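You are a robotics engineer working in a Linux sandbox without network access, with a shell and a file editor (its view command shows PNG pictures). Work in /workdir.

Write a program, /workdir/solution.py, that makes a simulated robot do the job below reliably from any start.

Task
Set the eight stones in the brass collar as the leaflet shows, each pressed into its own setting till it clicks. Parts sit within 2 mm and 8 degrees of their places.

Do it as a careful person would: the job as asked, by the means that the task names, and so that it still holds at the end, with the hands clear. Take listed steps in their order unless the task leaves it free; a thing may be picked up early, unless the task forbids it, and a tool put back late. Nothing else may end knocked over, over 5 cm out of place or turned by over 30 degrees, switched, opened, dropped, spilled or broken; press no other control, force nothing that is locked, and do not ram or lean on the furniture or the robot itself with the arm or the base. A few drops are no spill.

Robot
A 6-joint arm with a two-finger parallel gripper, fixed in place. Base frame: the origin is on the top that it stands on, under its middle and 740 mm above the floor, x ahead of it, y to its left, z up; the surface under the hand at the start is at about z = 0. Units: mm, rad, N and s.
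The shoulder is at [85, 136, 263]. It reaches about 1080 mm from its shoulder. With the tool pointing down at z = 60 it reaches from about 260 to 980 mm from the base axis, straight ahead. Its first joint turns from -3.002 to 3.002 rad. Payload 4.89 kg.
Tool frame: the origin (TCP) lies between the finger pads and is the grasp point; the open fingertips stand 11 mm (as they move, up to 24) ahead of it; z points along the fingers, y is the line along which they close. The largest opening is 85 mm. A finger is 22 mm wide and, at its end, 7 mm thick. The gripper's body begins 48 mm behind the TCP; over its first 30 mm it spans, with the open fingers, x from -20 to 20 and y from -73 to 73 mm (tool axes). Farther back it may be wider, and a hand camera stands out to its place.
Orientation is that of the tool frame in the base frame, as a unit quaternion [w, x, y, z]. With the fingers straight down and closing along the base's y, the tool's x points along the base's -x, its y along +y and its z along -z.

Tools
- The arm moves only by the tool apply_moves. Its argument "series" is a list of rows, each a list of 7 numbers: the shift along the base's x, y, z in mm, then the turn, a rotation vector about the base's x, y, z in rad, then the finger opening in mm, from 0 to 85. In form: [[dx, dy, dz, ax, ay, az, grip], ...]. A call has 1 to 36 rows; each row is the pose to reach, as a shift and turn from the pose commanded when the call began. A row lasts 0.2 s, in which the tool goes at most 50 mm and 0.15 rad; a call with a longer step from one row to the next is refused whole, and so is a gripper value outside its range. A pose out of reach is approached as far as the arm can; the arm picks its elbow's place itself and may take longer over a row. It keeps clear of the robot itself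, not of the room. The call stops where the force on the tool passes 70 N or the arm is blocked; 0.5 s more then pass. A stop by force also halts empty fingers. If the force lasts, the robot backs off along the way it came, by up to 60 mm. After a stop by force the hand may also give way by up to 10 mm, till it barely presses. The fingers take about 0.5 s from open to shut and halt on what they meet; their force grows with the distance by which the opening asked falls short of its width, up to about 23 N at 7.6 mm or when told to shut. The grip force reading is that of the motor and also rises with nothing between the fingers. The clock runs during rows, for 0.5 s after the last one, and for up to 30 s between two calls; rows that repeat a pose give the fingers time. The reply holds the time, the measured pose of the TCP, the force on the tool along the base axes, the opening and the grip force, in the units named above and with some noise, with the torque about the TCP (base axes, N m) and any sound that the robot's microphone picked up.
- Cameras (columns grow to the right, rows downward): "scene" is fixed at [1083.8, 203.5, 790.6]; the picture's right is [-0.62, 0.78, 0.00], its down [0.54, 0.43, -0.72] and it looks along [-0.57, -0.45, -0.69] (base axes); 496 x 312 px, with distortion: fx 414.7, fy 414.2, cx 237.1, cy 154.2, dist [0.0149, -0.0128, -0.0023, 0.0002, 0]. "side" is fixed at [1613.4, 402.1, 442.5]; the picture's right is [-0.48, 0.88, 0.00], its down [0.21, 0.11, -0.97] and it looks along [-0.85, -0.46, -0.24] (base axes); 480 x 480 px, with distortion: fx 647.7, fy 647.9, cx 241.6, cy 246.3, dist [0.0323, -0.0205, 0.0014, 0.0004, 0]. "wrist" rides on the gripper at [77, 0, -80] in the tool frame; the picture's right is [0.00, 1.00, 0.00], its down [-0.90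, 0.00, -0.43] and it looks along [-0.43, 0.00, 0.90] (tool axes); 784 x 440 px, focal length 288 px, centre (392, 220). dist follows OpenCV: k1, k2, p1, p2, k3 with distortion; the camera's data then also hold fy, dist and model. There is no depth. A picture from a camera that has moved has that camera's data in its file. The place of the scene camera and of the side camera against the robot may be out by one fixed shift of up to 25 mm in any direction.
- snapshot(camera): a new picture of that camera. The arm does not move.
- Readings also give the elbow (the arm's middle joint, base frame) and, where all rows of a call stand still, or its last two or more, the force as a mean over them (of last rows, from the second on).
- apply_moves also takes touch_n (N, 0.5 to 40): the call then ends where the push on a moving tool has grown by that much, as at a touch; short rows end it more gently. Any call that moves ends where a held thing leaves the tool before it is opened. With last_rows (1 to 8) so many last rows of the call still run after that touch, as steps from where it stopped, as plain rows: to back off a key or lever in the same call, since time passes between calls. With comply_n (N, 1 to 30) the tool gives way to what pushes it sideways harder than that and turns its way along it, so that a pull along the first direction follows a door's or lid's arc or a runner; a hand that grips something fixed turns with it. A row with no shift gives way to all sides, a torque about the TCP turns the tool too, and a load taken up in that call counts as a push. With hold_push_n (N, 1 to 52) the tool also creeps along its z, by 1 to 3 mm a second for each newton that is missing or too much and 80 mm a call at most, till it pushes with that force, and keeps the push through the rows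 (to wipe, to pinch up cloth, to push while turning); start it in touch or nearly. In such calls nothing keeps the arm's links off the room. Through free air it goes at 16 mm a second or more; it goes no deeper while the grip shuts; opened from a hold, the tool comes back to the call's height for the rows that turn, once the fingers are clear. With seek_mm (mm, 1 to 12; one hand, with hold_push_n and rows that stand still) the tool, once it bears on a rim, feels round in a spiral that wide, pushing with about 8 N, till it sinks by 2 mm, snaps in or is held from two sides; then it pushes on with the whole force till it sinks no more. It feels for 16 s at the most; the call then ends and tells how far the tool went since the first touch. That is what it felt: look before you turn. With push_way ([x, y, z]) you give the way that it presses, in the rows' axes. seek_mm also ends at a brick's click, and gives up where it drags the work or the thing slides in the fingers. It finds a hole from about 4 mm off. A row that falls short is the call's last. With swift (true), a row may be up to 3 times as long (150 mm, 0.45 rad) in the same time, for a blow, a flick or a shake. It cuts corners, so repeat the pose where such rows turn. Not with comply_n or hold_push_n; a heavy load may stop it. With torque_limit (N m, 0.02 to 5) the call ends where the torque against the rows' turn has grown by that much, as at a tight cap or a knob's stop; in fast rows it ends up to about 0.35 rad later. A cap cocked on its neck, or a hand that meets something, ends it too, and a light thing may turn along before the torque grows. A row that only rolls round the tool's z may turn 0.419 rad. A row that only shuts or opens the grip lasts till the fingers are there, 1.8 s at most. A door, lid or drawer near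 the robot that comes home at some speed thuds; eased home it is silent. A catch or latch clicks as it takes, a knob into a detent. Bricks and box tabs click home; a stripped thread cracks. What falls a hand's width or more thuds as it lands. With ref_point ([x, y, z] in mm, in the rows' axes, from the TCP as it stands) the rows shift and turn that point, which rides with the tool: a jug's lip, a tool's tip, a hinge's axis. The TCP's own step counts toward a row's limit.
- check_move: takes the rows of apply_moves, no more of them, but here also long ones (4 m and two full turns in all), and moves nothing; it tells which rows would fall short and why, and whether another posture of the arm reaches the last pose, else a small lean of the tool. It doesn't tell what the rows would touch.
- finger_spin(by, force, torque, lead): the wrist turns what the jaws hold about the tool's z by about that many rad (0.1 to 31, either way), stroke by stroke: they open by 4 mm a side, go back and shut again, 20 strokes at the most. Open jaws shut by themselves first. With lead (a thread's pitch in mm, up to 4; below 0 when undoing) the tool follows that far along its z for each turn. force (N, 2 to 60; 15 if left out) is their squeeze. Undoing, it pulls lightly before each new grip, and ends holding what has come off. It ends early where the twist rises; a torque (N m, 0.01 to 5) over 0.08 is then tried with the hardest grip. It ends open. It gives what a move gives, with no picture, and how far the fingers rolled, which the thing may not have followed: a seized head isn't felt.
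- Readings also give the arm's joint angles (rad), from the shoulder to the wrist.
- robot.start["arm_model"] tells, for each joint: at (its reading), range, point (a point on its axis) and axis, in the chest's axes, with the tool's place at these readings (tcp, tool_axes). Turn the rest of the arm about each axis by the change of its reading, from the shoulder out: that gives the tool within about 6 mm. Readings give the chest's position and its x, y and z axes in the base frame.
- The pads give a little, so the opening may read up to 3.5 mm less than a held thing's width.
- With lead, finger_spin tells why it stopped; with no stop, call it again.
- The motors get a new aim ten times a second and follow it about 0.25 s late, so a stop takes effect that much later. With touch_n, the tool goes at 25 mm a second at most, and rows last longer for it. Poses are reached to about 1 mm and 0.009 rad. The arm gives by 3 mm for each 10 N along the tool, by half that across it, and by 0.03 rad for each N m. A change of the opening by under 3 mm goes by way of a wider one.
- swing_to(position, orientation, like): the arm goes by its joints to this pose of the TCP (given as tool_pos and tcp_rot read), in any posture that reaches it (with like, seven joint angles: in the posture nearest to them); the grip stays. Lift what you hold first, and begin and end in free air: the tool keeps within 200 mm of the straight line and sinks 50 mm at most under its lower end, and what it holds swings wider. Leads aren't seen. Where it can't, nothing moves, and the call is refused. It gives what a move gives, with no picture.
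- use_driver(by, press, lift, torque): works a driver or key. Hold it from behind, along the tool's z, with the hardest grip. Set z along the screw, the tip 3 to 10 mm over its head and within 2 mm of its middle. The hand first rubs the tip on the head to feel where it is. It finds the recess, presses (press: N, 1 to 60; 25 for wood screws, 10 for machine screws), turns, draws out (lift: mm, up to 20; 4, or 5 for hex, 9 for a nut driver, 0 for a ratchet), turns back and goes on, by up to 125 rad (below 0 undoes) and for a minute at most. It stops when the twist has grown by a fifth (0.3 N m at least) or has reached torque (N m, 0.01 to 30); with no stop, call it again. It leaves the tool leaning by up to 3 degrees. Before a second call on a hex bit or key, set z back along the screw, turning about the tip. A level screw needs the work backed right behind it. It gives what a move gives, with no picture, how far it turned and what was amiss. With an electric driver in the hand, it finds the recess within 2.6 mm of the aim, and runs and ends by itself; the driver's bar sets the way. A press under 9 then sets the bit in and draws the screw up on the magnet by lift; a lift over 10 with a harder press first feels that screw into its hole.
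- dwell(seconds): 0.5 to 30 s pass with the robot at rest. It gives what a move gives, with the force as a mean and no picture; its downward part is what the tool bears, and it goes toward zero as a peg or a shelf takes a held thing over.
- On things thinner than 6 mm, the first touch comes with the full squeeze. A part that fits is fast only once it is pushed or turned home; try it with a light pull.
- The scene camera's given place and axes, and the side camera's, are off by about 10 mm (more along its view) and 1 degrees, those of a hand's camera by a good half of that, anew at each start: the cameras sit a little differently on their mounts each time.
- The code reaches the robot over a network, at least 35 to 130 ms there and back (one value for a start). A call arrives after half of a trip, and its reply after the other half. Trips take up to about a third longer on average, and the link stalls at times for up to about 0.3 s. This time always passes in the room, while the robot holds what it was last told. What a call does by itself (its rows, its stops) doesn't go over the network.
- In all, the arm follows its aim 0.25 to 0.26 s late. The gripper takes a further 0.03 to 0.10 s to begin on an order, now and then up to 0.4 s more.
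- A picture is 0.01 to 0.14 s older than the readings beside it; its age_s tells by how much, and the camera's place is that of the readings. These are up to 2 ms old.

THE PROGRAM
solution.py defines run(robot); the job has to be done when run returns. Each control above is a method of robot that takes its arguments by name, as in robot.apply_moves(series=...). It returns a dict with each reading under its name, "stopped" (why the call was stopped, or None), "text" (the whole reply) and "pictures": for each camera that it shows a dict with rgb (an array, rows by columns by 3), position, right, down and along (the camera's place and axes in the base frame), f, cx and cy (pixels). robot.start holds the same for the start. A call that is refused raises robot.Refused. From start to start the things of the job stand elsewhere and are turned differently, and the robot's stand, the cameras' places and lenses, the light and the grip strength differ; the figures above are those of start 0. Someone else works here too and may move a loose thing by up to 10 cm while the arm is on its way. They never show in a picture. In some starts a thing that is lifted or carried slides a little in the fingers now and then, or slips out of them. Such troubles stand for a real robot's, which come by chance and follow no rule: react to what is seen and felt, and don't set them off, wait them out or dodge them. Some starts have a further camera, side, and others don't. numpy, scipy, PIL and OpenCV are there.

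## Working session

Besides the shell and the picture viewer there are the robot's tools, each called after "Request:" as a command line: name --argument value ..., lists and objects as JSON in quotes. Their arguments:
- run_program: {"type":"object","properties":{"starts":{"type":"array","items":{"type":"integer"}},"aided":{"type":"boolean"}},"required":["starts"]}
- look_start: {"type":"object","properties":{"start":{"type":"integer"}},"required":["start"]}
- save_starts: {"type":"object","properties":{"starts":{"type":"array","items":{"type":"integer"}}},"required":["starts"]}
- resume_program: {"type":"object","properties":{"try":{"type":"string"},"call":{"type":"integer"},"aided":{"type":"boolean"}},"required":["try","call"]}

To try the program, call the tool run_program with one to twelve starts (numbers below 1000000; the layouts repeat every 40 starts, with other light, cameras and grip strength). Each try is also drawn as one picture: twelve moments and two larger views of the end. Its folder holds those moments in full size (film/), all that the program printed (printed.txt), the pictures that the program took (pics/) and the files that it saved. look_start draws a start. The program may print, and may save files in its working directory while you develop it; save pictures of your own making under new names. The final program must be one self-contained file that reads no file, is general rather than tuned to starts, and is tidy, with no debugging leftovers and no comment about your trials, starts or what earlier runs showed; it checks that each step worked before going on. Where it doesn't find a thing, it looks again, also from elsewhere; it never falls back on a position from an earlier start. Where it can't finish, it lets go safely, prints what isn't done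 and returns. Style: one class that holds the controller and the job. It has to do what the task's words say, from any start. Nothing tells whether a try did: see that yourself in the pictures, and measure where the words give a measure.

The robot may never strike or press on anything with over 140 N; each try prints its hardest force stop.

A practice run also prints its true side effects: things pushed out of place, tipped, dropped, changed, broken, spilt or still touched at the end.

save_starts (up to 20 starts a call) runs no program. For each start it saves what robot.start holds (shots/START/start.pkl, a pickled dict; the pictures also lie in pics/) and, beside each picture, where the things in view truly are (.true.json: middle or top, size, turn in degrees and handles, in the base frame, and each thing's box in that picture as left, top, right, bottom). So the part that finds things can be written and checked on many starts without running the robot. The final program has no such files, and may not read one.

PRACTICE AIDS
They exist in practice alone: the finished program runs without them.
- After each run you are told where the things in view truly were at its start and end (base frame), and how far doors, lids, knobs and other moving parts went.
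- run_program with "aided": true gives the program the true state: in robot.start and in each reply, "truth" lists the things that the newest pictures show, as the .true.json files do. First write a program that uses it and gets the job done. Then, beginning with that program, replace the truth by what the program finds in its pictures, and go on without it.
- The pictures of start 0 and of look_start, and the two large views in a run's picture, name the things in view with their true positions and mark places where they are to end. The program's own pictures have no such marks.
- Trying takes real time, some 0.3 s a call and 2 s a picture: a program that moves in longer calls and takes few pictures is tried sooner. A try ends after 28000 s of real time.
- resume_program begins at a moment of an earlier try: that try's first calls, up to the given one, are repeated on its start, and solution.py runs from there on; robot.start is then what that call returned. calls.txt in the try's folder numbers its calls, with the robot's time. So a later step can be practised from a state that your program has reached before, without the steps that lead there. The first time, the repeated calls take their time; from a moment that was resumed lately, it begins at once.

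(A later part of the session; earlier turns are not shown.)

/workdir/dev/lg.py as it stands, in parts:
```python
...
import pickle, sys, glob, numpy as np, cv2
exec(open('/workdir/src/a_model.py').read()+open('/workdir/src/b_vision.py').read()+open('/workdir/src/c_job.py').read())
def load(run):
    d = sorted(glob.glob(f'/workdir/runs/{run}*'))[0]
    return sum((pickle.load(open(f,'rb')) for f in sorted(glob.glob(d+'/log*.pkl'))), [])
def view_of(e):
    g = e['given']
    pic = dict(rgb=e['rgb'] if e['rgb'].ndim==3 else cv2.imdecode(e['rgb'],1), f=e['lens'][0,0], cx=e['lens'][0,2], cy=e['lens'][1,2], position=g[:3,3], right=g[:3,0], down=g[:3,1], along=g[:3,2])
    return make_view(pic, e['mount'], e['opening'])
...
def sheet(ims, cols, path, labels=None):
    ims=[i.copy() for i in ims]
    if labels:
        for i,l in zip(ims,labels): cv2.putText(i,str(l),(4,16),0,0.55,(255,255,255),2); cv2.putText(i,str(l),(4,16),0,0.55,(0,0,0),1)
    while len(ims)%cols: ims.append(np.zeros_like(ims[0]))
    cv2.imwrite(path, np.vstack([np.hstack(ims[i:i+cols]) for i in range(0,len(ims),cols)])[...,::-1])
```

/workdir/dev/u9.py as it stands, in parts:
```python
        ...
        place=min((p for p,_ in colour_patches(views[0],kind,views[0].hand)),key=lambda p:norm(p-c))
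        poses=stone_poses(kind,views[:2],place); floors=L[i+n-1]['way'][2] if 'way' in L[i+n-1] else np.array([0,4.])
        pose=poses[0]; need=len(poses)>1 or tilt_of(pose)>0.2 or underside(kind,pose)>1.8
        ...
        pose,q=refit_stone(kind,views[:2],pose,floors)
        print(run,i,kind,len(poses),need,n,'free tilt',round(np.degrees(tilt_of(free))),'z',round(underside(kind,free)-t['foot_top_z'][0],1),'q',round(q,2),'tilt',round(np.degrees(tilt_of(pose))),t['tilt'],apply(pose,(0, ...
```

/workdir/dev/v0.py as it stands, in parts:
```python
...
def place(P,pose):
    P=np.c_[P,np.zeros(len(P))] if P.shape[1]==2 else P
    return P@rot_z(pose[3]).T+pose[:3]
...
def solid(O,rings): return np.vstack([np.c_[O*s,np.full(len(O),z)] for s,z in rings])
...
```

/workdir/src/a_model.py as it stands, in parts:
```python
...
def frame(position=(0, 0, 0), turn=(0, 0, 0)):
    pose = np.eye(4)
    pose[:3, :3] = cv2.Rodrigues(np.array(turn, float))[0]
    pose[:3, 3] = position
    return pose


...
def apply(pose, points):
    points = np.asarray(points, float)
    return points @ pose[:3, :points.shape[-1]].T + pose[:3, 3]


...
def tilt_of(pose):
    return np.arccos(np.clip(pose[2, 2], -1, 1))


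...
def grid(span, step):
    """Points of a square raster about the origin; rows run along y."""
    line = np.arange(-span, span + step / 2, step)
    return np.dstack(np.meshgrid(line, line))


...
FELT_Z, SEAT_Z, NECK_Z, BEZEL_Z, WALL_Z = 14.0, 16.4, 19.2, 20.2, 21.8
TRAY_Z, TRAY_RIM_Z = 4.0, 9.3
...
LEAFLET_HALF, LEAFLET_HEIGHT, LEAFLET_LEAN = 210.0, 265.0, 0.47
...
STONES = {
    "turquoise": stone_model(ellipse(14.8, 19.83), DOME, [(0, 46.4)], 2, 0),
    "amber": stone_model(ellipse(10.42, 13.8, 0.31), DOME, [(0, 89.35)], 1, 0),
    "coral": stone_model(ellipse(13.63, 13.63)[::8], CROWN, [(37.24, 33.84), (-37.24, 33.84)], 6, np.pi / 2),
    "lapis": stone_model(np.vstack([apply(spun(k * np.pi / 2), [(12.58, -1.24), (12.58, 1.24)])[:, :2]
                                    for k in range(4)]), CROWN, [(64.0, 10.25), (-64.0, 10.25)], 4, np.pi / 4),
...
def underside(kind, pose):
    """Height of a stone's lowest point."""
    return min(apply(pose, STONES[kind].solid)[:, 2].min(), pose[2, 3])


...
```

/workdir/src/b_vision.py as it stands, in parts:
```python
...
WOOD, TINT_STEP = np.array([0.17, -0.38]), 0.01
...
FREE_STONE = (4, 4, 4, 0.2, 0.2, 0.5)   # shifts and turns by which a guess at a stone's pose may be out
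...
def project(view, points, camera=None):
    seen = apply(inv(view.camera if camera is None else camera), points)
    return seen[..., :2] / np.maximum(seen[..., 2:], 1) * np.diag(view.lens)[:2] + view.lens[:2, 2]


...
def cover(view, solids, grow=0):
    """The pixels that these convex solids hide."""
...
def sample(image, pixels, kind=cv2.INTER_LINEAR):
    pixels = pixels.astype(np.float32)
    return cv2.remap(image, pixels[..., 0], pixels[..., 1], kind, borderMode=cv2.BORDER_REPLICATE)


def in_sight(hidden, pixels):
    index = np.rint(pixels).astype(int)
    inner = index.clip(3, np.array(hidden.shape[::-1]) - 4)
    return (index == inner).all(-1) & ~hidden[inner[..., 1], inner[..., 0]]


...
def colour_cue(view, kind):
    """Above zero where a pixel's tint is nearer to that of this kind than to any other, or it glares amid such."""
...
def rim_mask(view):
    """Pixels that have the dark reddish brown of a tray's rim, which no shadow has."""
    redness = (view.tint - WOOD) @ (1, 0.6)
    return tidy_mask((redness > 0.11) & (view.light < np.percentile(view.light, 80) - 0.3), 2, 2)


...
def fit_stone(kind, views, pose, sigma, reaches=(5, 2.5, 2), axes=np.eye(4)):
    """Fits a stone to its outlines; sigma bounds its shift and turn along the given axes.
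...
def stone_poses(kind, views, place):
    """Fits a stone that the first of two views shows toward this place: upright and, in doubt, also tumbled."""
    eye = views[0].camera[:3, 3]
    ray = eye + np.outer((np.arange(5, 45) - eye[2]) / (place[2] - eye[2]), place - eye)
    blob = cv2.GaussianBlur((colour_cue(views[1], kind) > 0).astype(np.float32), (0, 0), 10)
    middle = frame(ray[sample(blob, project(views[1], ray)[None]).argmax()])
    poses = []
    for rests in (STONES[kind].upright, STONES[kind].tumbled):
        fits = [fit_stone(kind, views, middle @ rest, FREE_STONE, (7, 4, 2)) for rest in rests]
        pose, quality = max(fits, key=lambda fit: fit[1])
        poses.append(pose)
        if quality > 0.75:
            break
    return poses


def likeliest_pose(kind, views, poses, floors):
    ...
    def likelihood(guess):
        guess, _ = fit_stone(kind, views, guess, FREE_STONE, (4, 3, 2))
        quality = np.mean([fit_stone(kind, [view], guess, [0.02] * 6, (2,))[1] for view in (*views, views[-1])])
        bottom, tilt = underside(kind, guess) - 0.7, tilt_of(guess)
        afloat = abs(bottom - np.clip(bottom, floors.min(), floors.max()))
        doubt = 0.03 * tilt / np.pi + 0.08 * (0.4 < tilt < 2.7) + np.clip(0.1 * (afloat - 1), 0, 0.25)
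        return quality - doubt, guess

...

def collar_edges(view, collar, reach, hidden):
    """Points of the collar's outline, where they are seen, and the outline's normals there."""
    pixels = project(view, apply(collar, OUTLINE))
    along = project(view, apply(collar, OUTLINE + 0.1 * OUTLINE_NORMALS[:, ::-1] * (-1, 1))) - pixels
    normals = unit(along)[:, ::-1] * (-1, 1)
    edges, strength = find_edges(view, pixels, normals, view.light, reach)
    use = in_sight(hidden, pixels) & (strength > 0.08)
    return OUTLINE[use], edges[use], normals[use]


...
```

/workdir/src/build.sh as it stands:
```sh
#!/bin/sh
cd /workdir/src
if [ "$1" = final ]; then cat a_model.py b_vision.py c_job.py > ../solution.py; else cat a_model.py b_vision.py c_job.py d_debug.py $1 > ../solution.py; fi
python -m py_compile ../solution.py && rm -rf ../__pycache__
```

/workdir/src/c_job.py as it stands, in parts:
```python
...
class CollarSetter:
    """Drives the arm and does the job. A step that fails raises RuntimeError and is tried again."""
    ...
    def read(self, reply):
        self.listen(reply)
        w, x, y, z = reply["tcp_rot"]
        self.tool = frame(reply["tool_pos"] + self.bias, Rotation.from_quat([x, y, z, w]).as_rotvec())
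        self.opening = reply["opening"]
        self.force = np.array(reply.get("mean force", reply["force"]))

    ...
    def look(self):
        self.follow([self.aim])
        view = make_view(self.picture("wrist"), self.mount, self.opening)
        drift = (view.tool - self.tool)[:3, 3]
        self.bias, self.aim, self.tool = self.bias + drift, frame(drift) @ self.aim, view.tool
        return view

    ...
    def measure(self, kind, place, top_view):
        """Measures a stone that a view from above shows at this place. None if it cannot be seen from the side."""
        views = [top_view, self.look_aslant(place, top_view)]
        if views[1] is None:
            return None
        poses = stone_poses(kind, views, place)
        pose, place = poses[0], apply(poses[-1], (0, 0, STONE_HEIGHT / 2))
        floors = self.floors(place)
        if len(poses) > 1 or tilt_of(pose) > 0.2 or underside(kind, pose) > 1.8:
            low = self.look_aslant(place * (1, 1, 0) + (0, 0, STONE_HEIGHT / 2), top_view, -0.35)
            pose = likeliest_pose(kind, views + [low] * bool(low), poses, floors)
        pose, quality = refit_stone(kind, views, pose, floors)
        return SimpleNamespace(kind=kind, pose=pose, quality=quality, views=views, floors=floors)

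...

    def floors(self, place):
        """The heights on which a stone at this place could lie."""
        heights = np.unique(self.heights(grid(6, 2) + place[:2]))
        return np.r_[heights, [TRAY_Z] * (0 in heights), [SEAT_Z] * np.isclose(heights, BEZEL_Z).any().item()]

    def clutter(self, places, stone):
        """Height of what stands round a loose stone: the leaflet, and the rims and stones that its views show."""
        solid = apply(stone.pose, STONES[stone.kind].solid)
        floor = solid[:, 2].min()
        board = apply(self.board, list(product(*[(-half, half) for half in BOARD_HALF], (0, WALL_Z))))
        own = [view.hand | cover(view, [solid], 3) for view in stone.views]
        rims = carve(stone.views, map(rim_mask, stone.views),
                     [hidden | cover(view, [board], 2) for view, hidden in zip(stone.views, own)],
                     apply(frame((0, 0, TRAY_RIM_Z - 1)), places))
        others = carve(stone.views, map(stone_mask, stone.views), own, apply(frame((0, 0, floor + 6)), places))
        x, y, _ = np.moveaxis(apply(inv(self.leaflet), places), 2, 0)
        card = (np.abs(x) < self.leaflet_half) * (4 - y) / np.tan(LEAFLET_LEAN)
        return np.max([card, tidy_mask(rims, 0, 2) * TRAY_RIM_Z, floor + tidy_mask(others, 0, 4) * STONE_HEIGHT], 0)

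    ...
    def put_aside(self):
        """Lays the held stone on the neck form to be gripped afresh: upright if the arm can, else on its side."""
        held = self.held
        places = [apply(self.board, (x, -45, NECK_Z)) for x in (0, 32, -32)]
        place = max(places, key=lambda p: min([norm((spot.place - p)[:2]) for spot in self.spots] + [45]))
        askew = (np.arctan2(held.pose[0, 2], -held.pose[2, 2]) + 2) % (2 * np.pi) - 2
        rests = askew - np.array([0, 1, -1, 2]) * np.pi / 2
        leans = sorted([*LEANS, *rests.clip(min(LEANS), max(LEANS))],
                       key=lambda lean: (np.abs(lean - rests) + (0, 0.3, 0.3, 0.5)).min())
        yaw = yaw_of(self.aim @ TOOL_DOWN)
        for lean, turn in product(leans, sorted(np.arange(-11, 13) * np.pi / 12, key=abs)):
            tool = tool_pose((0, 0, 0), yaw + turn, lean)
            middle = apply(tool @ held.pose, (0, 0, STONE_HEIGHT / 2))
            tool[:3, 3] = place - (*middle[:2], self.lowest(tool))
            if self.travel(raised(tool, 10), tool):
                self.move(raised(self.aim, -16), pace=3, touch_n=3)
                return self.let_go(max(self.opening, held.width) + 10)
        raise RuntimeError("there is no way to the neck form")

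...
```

View /workdir/dev/o.png

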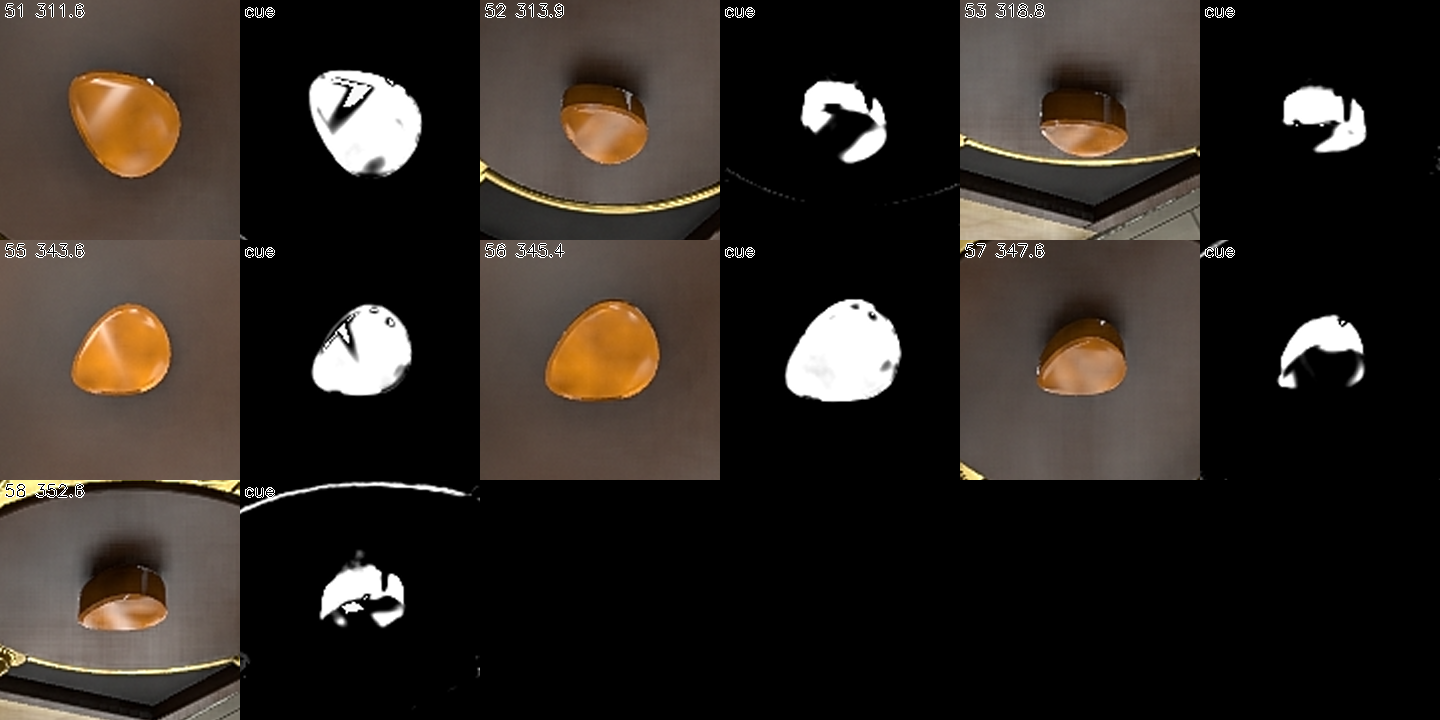

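```bash
cd /workdir; python3 - <<'E'
p='/workdir/src/b_vision.py'; s=open(p).read()
old=s[s.index("    eye = views[0].camera[:3, 3]\n    ray = eye"):s.index("        pose, quality = max(fits, key=lambda fit: fit[1])\n        poses.append")]
new='''    eye = views[0].camera[:3, 3]
    ray = eye + np.outer((np.arange(-2, 52) - eye[2]) / (place[2] - eye[2]), place - eye)
    blob = cv2.GaussianBlur((colour_cue(views[1], kind) > 0).astype(np.float32), (0, 0), 10)
    middle = sample(blob, project(views[1], ray[7:-7])[None]).argmax() + 7
    poses = []
    for rests, rises in ((STONES[kind].upright, (0, 7, -7)), (STONES[kind].tumbled, (0,))):
        fits = [fit_stone(kind, views, frame(ray[middle + rise]) @ rest, FREE_STONE, (7, 4, 2))
                for rise, rest in product(rises, rests)]
'''
s=s.replace(old,new)
s=s.replace('''        bottom, tilt = underside(kind, guess) - 0.7, tilt_of(guess)
        afloat = abs(bottom - np.clip(bottom, floors.min(), floors.max()))
''','''        afloat, tilt = np.abs(underside(kind, guess) - 0.7 - floors).min(), tilt_of(guess)
''')
s=s.replace('''def collar_edges(''','''def on_tray(view, solid):
    """Whether the floor round a solid has a tray's grey rather than the table's wood."""
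    ring = cover(view, [solid], 10) & ~cover(view, [solid], 3) & ~view.hand & ~rim_mask(view)
    return (view.tint[ring, 1] > WOOD[1] / 2).sum() > ring.sum() / 2


def collar_edges(''')
open(p,'w').write(s)

p='/workdir/src/c_job.py'; s=open(p).read()
old=s[s.index('    def floors(self, place):'):s.index('    def clutter(')]
new='''    def floors(self, view, solid):
        """The heights on which a stone that is seen from above could lie."""
        heights = np.unique(self.heights(grid(6, 2) + solid[:, :2].mean(0)))
        heights[heights == 0] = TRAY_Z * on_tray(view, solid)
        return np.r_[heights, [SEAT_Z] * np.isclose(heights, BEZEL_Z).any().item()]

'''
s=s.replace(old,new)
s=s.replace("        floors = self.floors(place)\n","        floors = self.floors(top_view, apply(poses[-1], STONES[kind].solid))\n")
s=s.replace('''        drift = (view.tool - self.tool)[:3, 3]
        self.bias, self.aim, self.tool = self.bias + drift, frame(drift) @ self.aim, view.tool
''','''        self.bias = self.bias + (view.tool - self.tool)[:3, 3]
        self.aim = self.tool = view.tool
''')
open(p,'w').write(s)
p='/workdir/dev/u9.py'; s=open(p).read()
s=s.replace("floors=L[i+n-1]['way'][2] if 'way' in L[i+n-1] else np.array([0,4.])","me=SimpleNamespace(collar=e['collar'],settings=[]); me.heights=lambda p: CollarSetter.heights(me,p); floors=CollarSetter.floors(me,views[0],apply(poses[-1],STONES[kind].solid))")
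s=s.replace("len(poses),need,n,","len(poses),need,n,floors,t['foot_top_z'][0],")
open(p,'w').write(s)
E
python3 dev/u9.py 018_start7 2>&1 | tail -80;  python3 dev/u9.py 017_start2 017_start7 2>&1 | grep -v "\[19.2\]"
```

```text
018_start7 10 turquoise 1 False 2 [0.] 0.0 free tilt 0 z 0.8 q 0.93 tilt 0 0 [ 0.3  0.4 -0.5] 
018_start7 13 turquoise 1 True 3 [19.2] 19.0 free tilt 1 z 1.3 q 0.97 tilt 0 0 [ 0.1 -0.4 -0.3] 
018_start7 18 turquoise 1 True 3 [19.2] 19.0 free tilt 179 z 0.5 q 0.87 tilt 179 180 [0.6 0.2 0.3] 
018_start7 21 turquoise 1 True 3 [19.2] 19.0 free tilt 179 z 0.4 q 0.87 tilt 180 180 [0.5 0.3 0.3] 
018_start7 25 turquoise 1 True 3 [19.2] 19.0 free tilt 179 z 0.1 q 0.87 tilt 179 180 [ 0.8  0.1 -0.1] 
018_start7 30 turquoise 2 True 3 [19.2] 16.0 free tilt 90 z 3.4 q 0.69 tilt 90 90 [ 1.2 -0.4  0.3] 
018_start7 35 turquoise 1 True 3 [19.2] 19.0 free tilt 0 z 0.5 q 0.9 tilt 0 0 [ 0.6 -0.1 -0.3] 
018_start7 40 amber 1 False 2 [0.] 0.0 free tilt 1 z 1.1 q 0.99 tilt 0 0 [ 0.7  0.3 -0.5] 
018_start7 43 amber 1 True 3 [19.2] 19.0 free tilt 3 z 0.2 q 0.94 tilt 0 0 [-0.2 -0.2 -0.3] 
018_start7 48 amber 1 True 3 [19.2] 19.0 free tilt 179 z -0.2 q 0.86 tilt 179 180 [ 0.4 -0.5 -0.5] 
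018_start7 51 amber 1 True 3 [19.2] 19.0 free tilt 178 z -0.4 q 0.88 tilt 178 180 [ 0.4 -0.4 -0.6] 
018_start7 56 amber 1 True 3 [19.2] 19.0 free tilt 2 z 2.2 q 0.84 tilt 0 180 [ 0.9 -0.2  2.2] WRONG
018_start7 62 amber 1 True 3 [19.2] 19.0 free tilt 178 z 0.4 q 0.86 tilt 179 180 [ 0.4 -0.5  0.5] 
018_start7 67 amber 1 True 3 [19.2] 19.0 free tilt 178 z 0.3 q 0.91 tilt 178 180 [ 0.6 -0.4  0.3] 
018_start7 72 amber 1 True 3 [19.2] 19.0 free tilt 1 z 1.2 q 0.98 tilt 0 0 [ 0.4 -0.6 -0.3] 
018_start7 77 amber 2 True 3 [20.2 16.4] 18.0 free tilt 0 z 1.4 q 0.44 tilt 0 0 [-0.1 -0.6  2.7] 
018_start7 82 coral 1 False 2 [0.] 0.0 free tilt 1 z 1.1 q 0.97 tilt 0 0 [ 0.3  0.3 -0.5] 
018_start7 85 coral 1 True 3 [19.2] 19.0 free tilt 1 z 1.2 q 0.9 tilt 0 0 [ 0.6  0.2 -0.3] 
018_start7 90 coral 2 True 3 [19.2] 19.0 free tilt 92 z 1.2 q 0.76 tilt 92 90 [0.5 0.2 1.3] 
018_start7 95 coral 1 True 3 [19.2] 19.0 free tilt 179 z 0.3 q 0.77 tilt 177 180 [ 0.5  0.1 -0.7] 
018_start7 98 coral 1 True 3 [19.2] 19.0 free tilt 180 z 0.6 q 0.72 tilt 177 180 [ 0.5  0.2 -0.4] 
018_start7 103 coral 2 True 3 [19.2] 19.0 free tilt 89 z 1.0 q 0.74 tilt 89 90 [ 0.2 -0.   1.1] 
018_start7 108 coral 1 True 3 [19.2] 19.0 free tilt 2 z 1.3 q 0.76 tilt 0 0 [ 0.9 -0.2 -0.3] 
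018_start7 113 lapis 1 False 2 [0.] 0.0 free tilt 1 z 0.5 q 0.94 tilt 0 0 [ 1.2 -0.5 -0.5] 
018_start7 116 lapis 1 True 3 [19.2] 19.0 free tilt 3 z 1.1 q 0.93 tilt 0 0 [ 0.8 -0.3 -0.3] 
018_start7 121 lapis 2 True 3 [19.2] 11.0 free tilt 92 z 9.5 q 0.9 tilt 92 90 [-0.   0.4  1.6] 
018_start7 126 lapis 2 True 3 [19.2] 19.0 free tilt 177 z 0.6 q 0.69 tilt 179 180 [-0.2 -0.3  0.7] 
018_start7 129 lapis 1 True 3 [19.2] 19.0 free tilt 179 z 1.2 q 0.81 tilt 179 180 [-0.2 -0.5  0.5] 
018_start7 134 lapis 2 True 3 [19.2] 11.0 free tilt 88 z 9.3 q 0.89 tilt 88 90 [ 0.6 -0.1  1.6] 
018_start7 139 lapis 1 True 3 [19.2] 19.0 free tilt 4 z 1.2 q 0.97 tilt 0 0 [ 0.5 -0.1 -0.3] 
018_start7 144 jade 1 True 3 [4.] 4.0 free tilt 2 z 0.3 q 0.76 tilt 0 0 [ 0.3 -0.4 -0.5] 
018_start7 147 jade 1 True 3 [4.] 4.0 free tilt 2 z 0.2 q 0.78 tilt 0 0 [ 0.1 -0.5 -0.5] 
018_start7 151 jade 1 True 3 [19.2] 19.0 free tilt 3 z 0.7 q 0.87 tilt 0 0 [ 0.9  0.3 -0.3] 
017_start2 10 turquoise 1 False 2 [0.] 0.0 free tilt 0 z 0.2 q 0.98 tilt 0 0 [ 0.9  0.6 -0.5] 
017_start2 30 amber 1 False 2 [0.] 0.0 free tilt 1 z 0.6 q 0.9 tilt 0 0 [-0.   0.5 -0.5] 
017_start2 50 coral 1 True 3 [4.] 4.0 free tilt 2 z 0.8 q 0.87 tilt 0 0 [ 0.5  0.3 -0.5] 
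017_start2 71 lapis 1 False 2 [0.] 0.0 free tilt 2 z 0.4 q 0.88 tilt 0 0 [ 0.2  0.7 -0.5] 
017_start2 92 jade 1 False 2 [0.] 0.0 free tilt 1 z 0.2 q 0.8 tilt 0 0 [ 0.8  0.2 -0.5] 
017_start7 10 turquoise 1 False 2 [0.] 0.0 free tilt 0 z 1.0 q 0.97 tilt 0 0 [ 0.4  0.3 -0.5] 
017_start7 30 amber 1 False 2 [0.] 0.0 free tilt 1 z 1.0 q 0.98 tilt 0 0 [ 0.8  0.3 -0.5] 
017_start7 50 coral 1 False 2 [0.] 0.0 free tilt 0 z 0.8 q 0.93 tilt 0 0 [ 0.4  0.6 -0.5] 
017_start7 70 lapis 1 False 2 [0.] 0.0 free tilt 1 z 0.8 q 0.93 tilt 0 0 [ 1.1 -0.2 -0.5] 
017_start7 90 jade 1 True 3 [4.] 4.0 free tilt 2 z 0.0 q 0.79 tilt 0 0 [ 0.4 -0.4 -0.5] 
017_start7 94 jade 1 True 3 [4.] 4.0 free tilt 1 z 0.4 q 0.8 tilt 0 0 [ 0.8  0.6 -0.5] 
```

```bash
cd /workdir; python3 - <<'E'
p='/workdir/src/c_job.py'; s=open(p).read()
s=s.replace("tilt_of(pose) > 0.2 or underside(kind, pose) > 1.8:","tilt_of(pose) > 0.2 or underside(kind, pose) > floors.min() + 1.8:")
s=s.replace("rests = askew - np.array([0, 1, -1, 2]) * np.pi / 2","rests = askew - np.array([0, 1.48, -1.48, np.pi])")
open(p,'w').write(s)
E
sh src/build.sh; python3 - <<'E'
exec(open('/workdir/dev/lg.py').read())
import json
ims=[];lab=[]
for run,idx in (('017_start2',None),('017_start7',None),('014_start12',None),('014_start29',None),('014_start38',None),('014_start5',None)):
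    L=load(run); lf=L[-1]['leaflet']; best=None
    X,Z=np.meshgrid(np.linspace(215,-215,560),np.linspace(265,0,380))
    pts=apply(lf,np.dstack([X,-Z*np.tan(LEAFLET_LEAN),Z]))
    for e in L:
        v=view_of(e); px=project(v,pts); s=in_sight(v.hand,px).mean()
        if best is None or s>best[0]: best=s,sample(v.rgb,px)
    ims.append(best[1].astype(np.uint8)); lab.append(run)
sheet(ims,3,'/workdir/dev/o.png',lab)
E
```

```text
(no output)
```

View /workdir/dev/o.png

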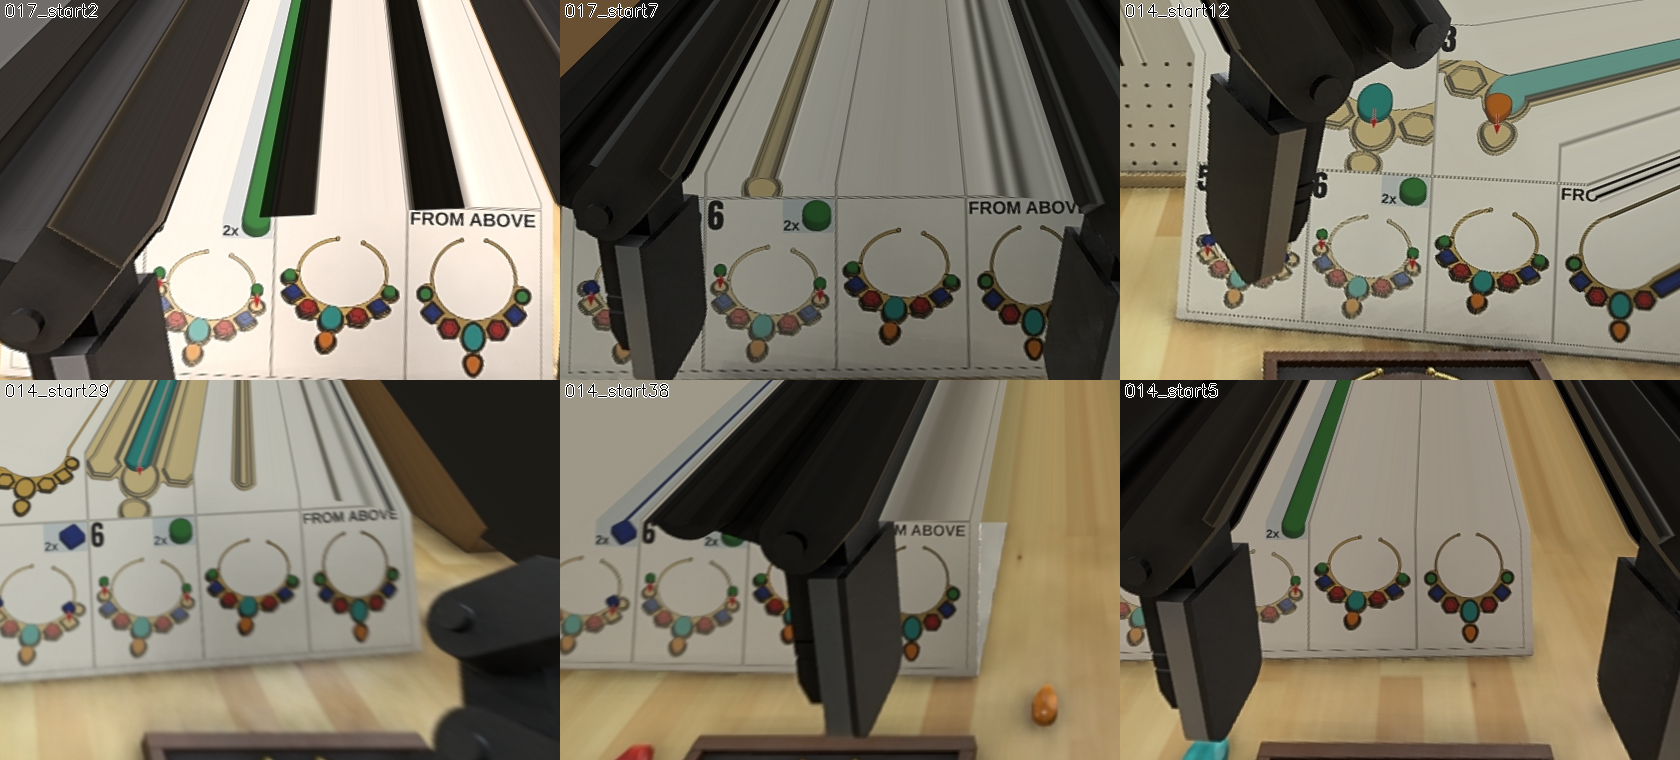

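Request:
run_program --starts '[40,53,71,45,68,50]' --aided true

```text
start 40: the program ran to its end; ended at 443 s after 436 calls; force stops 0; side effects: none; picture: runs/019_start40/film.png
truly, at the start (base frame, mm): oval turquoise stone middle [658.0, -93.0, 7.0], turned -54.0 degrees; teardrop amber stone middle [182.0, -47.0, 7.0], turned 96.0 degrees; six-sided coral stone middle [316.0, -388.0, 7.0], turned -125.0 degrees; six-sided coral stone middle [580.0, -393.0, 7.0], turned 49.0 degrees; square lapis stone middle [886.0, -267.0, 7.0], turned 119.0 degrees; square lapis stone middle [254.0, -439.0, 7.0], turned -51.0 degrees; round jade stone middle [595.0, -191.0, 7.0], turned -114.0 degrees; round jade stone middle [257.0, -114.0, 11.0], turned -144.0 degrees; brass collar middle [450.0, -302.0, 17.0], turned 180.0 degrees; leaflet middle [361.0, -603.0, 133.0], turned -175.0 degrees; stone tray middle [228.0, -162.0, 5.0], turned 159.0 degrees; stone tray middle [710.0, -290.0, 5.0], turned -180.0 degrees
truly, at the end (base frame, mm): oval turquoise stone middle [450.0, -256.0, 23.0], turned 0.0 degrees; teardrop amber stone middle [450.0, -213.0, 23.0], turned 179.0 degrees; six-sided coral stone middle [488.0, -268.0, 23.0], turned -120.0 degrees; six-sided coral stone middle [413.0, -269.0, 23.0], turned 59.0 degrees; square lapis stone middle [514.0, -292.0, 23.0], turned -89.0 degrees; square lapis stone middle [386.0, -292.0, 23.0], turned 90.0 degrees; round jade stone middle [375.0, -321.0, 23.0], turned 159.0 degrees; round jade stone middle [526.0, -321.0, 23.0], turned 100.0 degrees; brass collar middle [450.0, -302.0, 17.0], turned -180.0 degrees; stone tray middle [710.0, -290.0, 5.0], turned -180.0 degrees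; stone tray middle [228.0, -162.0, 5.0], turned 159.0 degrees; leaflet middle [361.0, -603.0, 133.0], turned -175.0 degrees
All eight stones are set.
END t 443.2 clicks 8 looks 53

start 53: the program ran to its end; ended at 511 s after 540 calls; force stops 0; side effects: none; picture: runs/019_start53/film.png
truly, at the start (base frame, mm): oval turquoise stone middle [691.0, -39.0, 7.0], turned 68.0 degrees; teardrop amber stone middle [274.0, -254.0, 11.0], turned -3.0 degrees; six-sided coral stone middle [336.0, -362.0, 7.0], turned 57.0 degrees; six-sided coral stone middle [632.0, -301.0, 7.0], turned -171.0 degrees; square lapis stone middle [500.0, -59.0, 7.0], turned 66.0 degrees; square lapis stone middle [176.0, -92.0, 7.0], turned 155.0 degrees; round jade stone middle [691.0, -349.0, 7.0], turned 18.0 degrees; round jade stone middle [130.0, -310.0, 7.0], turned 9.0 degrees
truly, at the end (base frame, mm): oval turquoise stone middle [500.0, -205.0, 23.0], turned 179.0 degrees; teardrop amber stone middle [500.0, -162.0, 23.0], turned -179.0 degrees; six-sided coral stone middle [463.0, -218.0, 23.0], turned 0.0 degrees; six-sided coral stone middle [538.0, -218.0, 23.0], turned -180.0 degrees; square lapis stone middle [436.0, -242.0, 23.0], turned -180.0 degrees; square lapis stone middle [565.0, -241.0, 23.0], turned 90.0 degrees; round jade stone middle [425.0, -271.0, 23.0], turned -70.0 degrees; round jade stone middle [576.0, -270.0, 23.0], turned 137.0 degrees; brass collar middle [501.0, -252.0, 17.0], turned -180.0 degrees; leaflet middle [464.0, -525.0, 133.0], turned 178.0 degrees; stone tray middle [760.0, -240.0, 5.0], turned -180.0 degrees; stone tray middle [249.0, -219.0, 5.0], turned 180.0 degrees
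All eight stones are set.
END t 511.1 clicks 8 looks 64

start 71: the program ran to its end; ended at 544 s after 553 calls; force stops 0; side effects: none; picture: runs/019_start71/film.png
truly, at the start (base frame, mm): oval turquoise stone middle [632.0, -196.0, 7.0], turned -52.0 degrees; teardrop amber stone middle [263.0, -216.0, 11.0], turned 135.0 degrees; six-sided coral stone middle [329.0, 62.0, 7.0], turned 73.0 degrees; six-sided coral stone middle [726.0, -132.0, 11.0], turned -180.0 degrees; square lapis stone middle [791.0, 91.0, 7.0], turned -110.0 degrees; square lapis stone middle [182.0, -36.0, 7.0], turned 84.0 degrees; round jade stone middle [788.0, -93.0, 11.0], turned 119.0 degrees; round jade stone middle [229.0, -77.0, 7.0], turned -75.0 degrees
truly, at the end (base frame, mm): oval turquoise stone middle [500.0, -106.0, 23.0], turned 0.0 degrees; teardrop amber stone middle [500.0, -63.0, 23.0], turned -180.0 degrees; six-sided coral stone middle [462.0, -119.0, 23.0], turned -180.0 degrees; six-sided coral stone middle [537.0, -119.0, 23.0], turned 1.0 degrees; square lapis stone middle [436.0, -142.0, 23.0], turned -180.0 degrees; square lapis stone middle [564.0, -142.0, 23.0], turned 90.0 degrees; round jade stone middle [424.0, -171.0, 23.0], turned -113.0 degrees; round jade stone middle [575.0, -171.0, 23.0], turned -56.0 degrees; brass collar middle [500.0, -153.0, 17.0], turned -180.0 degrees; leaflet middle [417.0, -427.0, 133.0], turned 171.0 degrees; stone tray middle [787.0, -150.0, 5.0], turned -165.0 degrees; stone tray middle [205.0, -164.0, 5.0], turned -176.0 degrees
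All eight stones are set.
END t 544.1 clicks 8 looks 67

start 45: the program ran to its end; ended at 1665 s after 14274 calls; force stops 0; side effects: none; picture: runs/019_start45/film.png
truly, at the start (base frame, mm): oval turquoise stone middle [197.0, -719.0, 7.0], turned 127.0 degrees; teardrop amber stone middle [10.0, -363.0, 11.0], turned -93.0 degrees; six-sided coral stone middle [277.0, -313.0, 7.0], turned 23.0 degrees; six-sided coral stone middle [409.0, -598.0, 11.0], turned 135.0 degrees; square lapis stone middle [451.0, -844.0, 7.0], turned 126.0 degrees; square lapis stone middle [33.0, -480.0, 7.0], turned 11.0 degrees; round jade stone middle [259.0, -802.0, 7.0], turned -62.0 degrees; round jade stone middle [-60.0, -518.0, 7.0], turned -175.0 degrees; leaflet middle [32.0, -806.0, 133.0], turned 136.0 degrees; brass collar middle [175.0, -532.0, 17.0], turned 135.0 degrees; stone tray middle [-9.0, -316.0, 5.0], turned 151.0 degrees
truly, at the end (base frame, mm): oval turquoise stone middle [209.0, -498.0, 23.0], turned 135.0 degrees; teardrop amber stone middle [7.0, -285.0, 11.0], turned -70.0 degrees; six-sided coral stone middle [173.0, -481.0, 23.0], turned 15.0 degrees; six-sided coral stone middle [226.0, -533.0, 23.0], turned 74.0 degrees; square lapis stone middle [228.0, -569.0, 23.0], turned 135.0 degrees; square lapis stone middle [138.0, -479.0, 23.0], turned -44.0 degrees; round jade stone middle [216.0, -598.0, 23.0], turned -69.0 degrees; round jade stone middle [-45.0, -514.0, 7.0], turned -178.0 degrees; stone tray middle [-9.0, -316.0, 5.0], turned 151.0 degrees; brass collar middle [176.0, -531.0, 17.0], turned 135.0 degrees; leaflet middle [32.0, -806.0, 133.0], turned 136.0 degrees; pack of brass sheet middle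 [-382.0, -481.0, 25.0], turned 138.0 degrees
Not set: amber, jade
END t 1665.4 clicks 6 looks 132

start 68: the program ran to its end; ended at 330 s after 370 calls; force stops 0; side effects: none; picture: runs/019_start68/film.png
truly, at the start (base frame, mm): oval turquoise stone middle [332.0, -720.0, 7.0], turned -117.0 degrees; teardrop amber stone middle [269.0, -328.0, 7.0], turned -178.0 degrees; six-sided coral stone middle [348.0, -190.0, 7.0], turned -78.0 degrees; six-sided coral stone middle [250.0, -889.0, 7.0], turned 46.0 degrees; square lapis stone middle [377.0, -594.0, 7.0], turned -114.0 degrees; square lapis stone middle [327.0, -504.0, 7.0], turned -80.0 degrees; round jade stone middle [304.0, -557.0, 7.0], turned 120.0 degrees; round jade stone middle [291.0, -600.0, 7.0], turned -91.0 degrees; brass collar middle [148.0, -500.0, 17.0], turned 90.0 degrees; stone tray middle [160.0, -240.0, 5.0], turned 90.0 degrees
truly, at the end (base frame, mm): oval turquoise stone middle [195.0, -500.0, 23.0], turned -90.0 degrees; teardrop amber stone middle [238.0, -500.0, 23.0], turned 90.0 degrees; six-sided coral stone middle [182.0, -537.0, 23.0], turned 88.0 degrees; six-sided coral stone middle [182.0, -463.0, 23.0], turned 90.0 degrees; square lapis stone middle [158.0, -564.0, 23.0], turned -90.0 degrees; square lapis stone middle [159.0, -436.0, 23.0], turned 180.0 degrees; round jade stone middle [130.0, -424.0, 23.0], turned 25.0 degrees; round jade stone middle [129.0, -575.0, 23.0], turned -61.0 degrees; brass collar middle [148.0, -500.0, 17.0], turned 90.0 degrees; stone tray middle [160.0, -240.0, 5.0], turned 90.0 degrees; stone tray middle [160.0, -760.0, 5.0], turned 90.0 degrees; leaflet middle [-166.0, -482.0, 133.0],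 turned 91.0 degrees
All eight stones are set.
END t 330.4 clicks 8 looks 43

start 50: the program ran to its end; ended at 434 s after 484 calls; force stops 0; side effects: none; picture: runs/019_start50/film.png
truly, at the start (base frame, mm): oval turquoise stone middle [761.0, -551.0, 7.0], turned 123.0 degrees; teardrop amber stone middle [432.0, -21.0, 7.0], turned 2.0 degrees; six-sided coral stone middle [508.0, -66.0, 7.0], turned -41.0 degrees; six-sided coral stone middle [478.0, -423.0, 7.0], turned 62.0 degrees; square lapis stone middle [619.0, -99.0, 7.0], turned 97.0 degrees; square lapis stone middle [222.0, -185.0, 7.0], turned 87.0 degrees; round jade stone middle [652.0, -186.0, 7.0], turned -3.0 degrees; round jade stone middle [391.0, 45.0, 7.0], turned 5.0 degrees; leaflet middle [218.0, -438.0, 133.0], turned 129.0 degrees; pack of polishing cloths middle [506.0, -809.0, 45.0], turned 132.0 degrees
truly, at the end (base frame, mm): oval turquoise stone middle [492.0, -215.0, 23.0], turned 136.0 degrees; teardrop amber stone middle [522.0, -185.0, 23.0], turned 138.0 degrees; six-sided coral stone middle [509.0, -251.0, 23.0], turned -106.0 degrees; six-sided coral stone middle [456.0, -198.0, 23.0], turned 134.0 degrees; square lapis stone middle [421.0, -196.0, 23.0], turned 46.0 degrees; square lapis stone middle [512.0, -286.0, 23.0], turned -135.0 degrees; round jade stone middle [499.0, -315.0, 23.0], turned 35.0 degrees; round jade stone middle [392.0, -209.0, 23.0], turned -77.0 degrees; brass collar middle [459.0, -248.0, 17.0], turned 135.0 degrees; stone tray middle [651.0, -424.0, 5.0], turned 135.0 degrees; stone tray middle [283.0, -56.0, 5.0], turned 135.0 degrees; leaflet middle [218.0, -438.0, 133.0], turned 129.0 degrees
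All eight stones are set.
END t 433.7 clicks 8 looks 60
```

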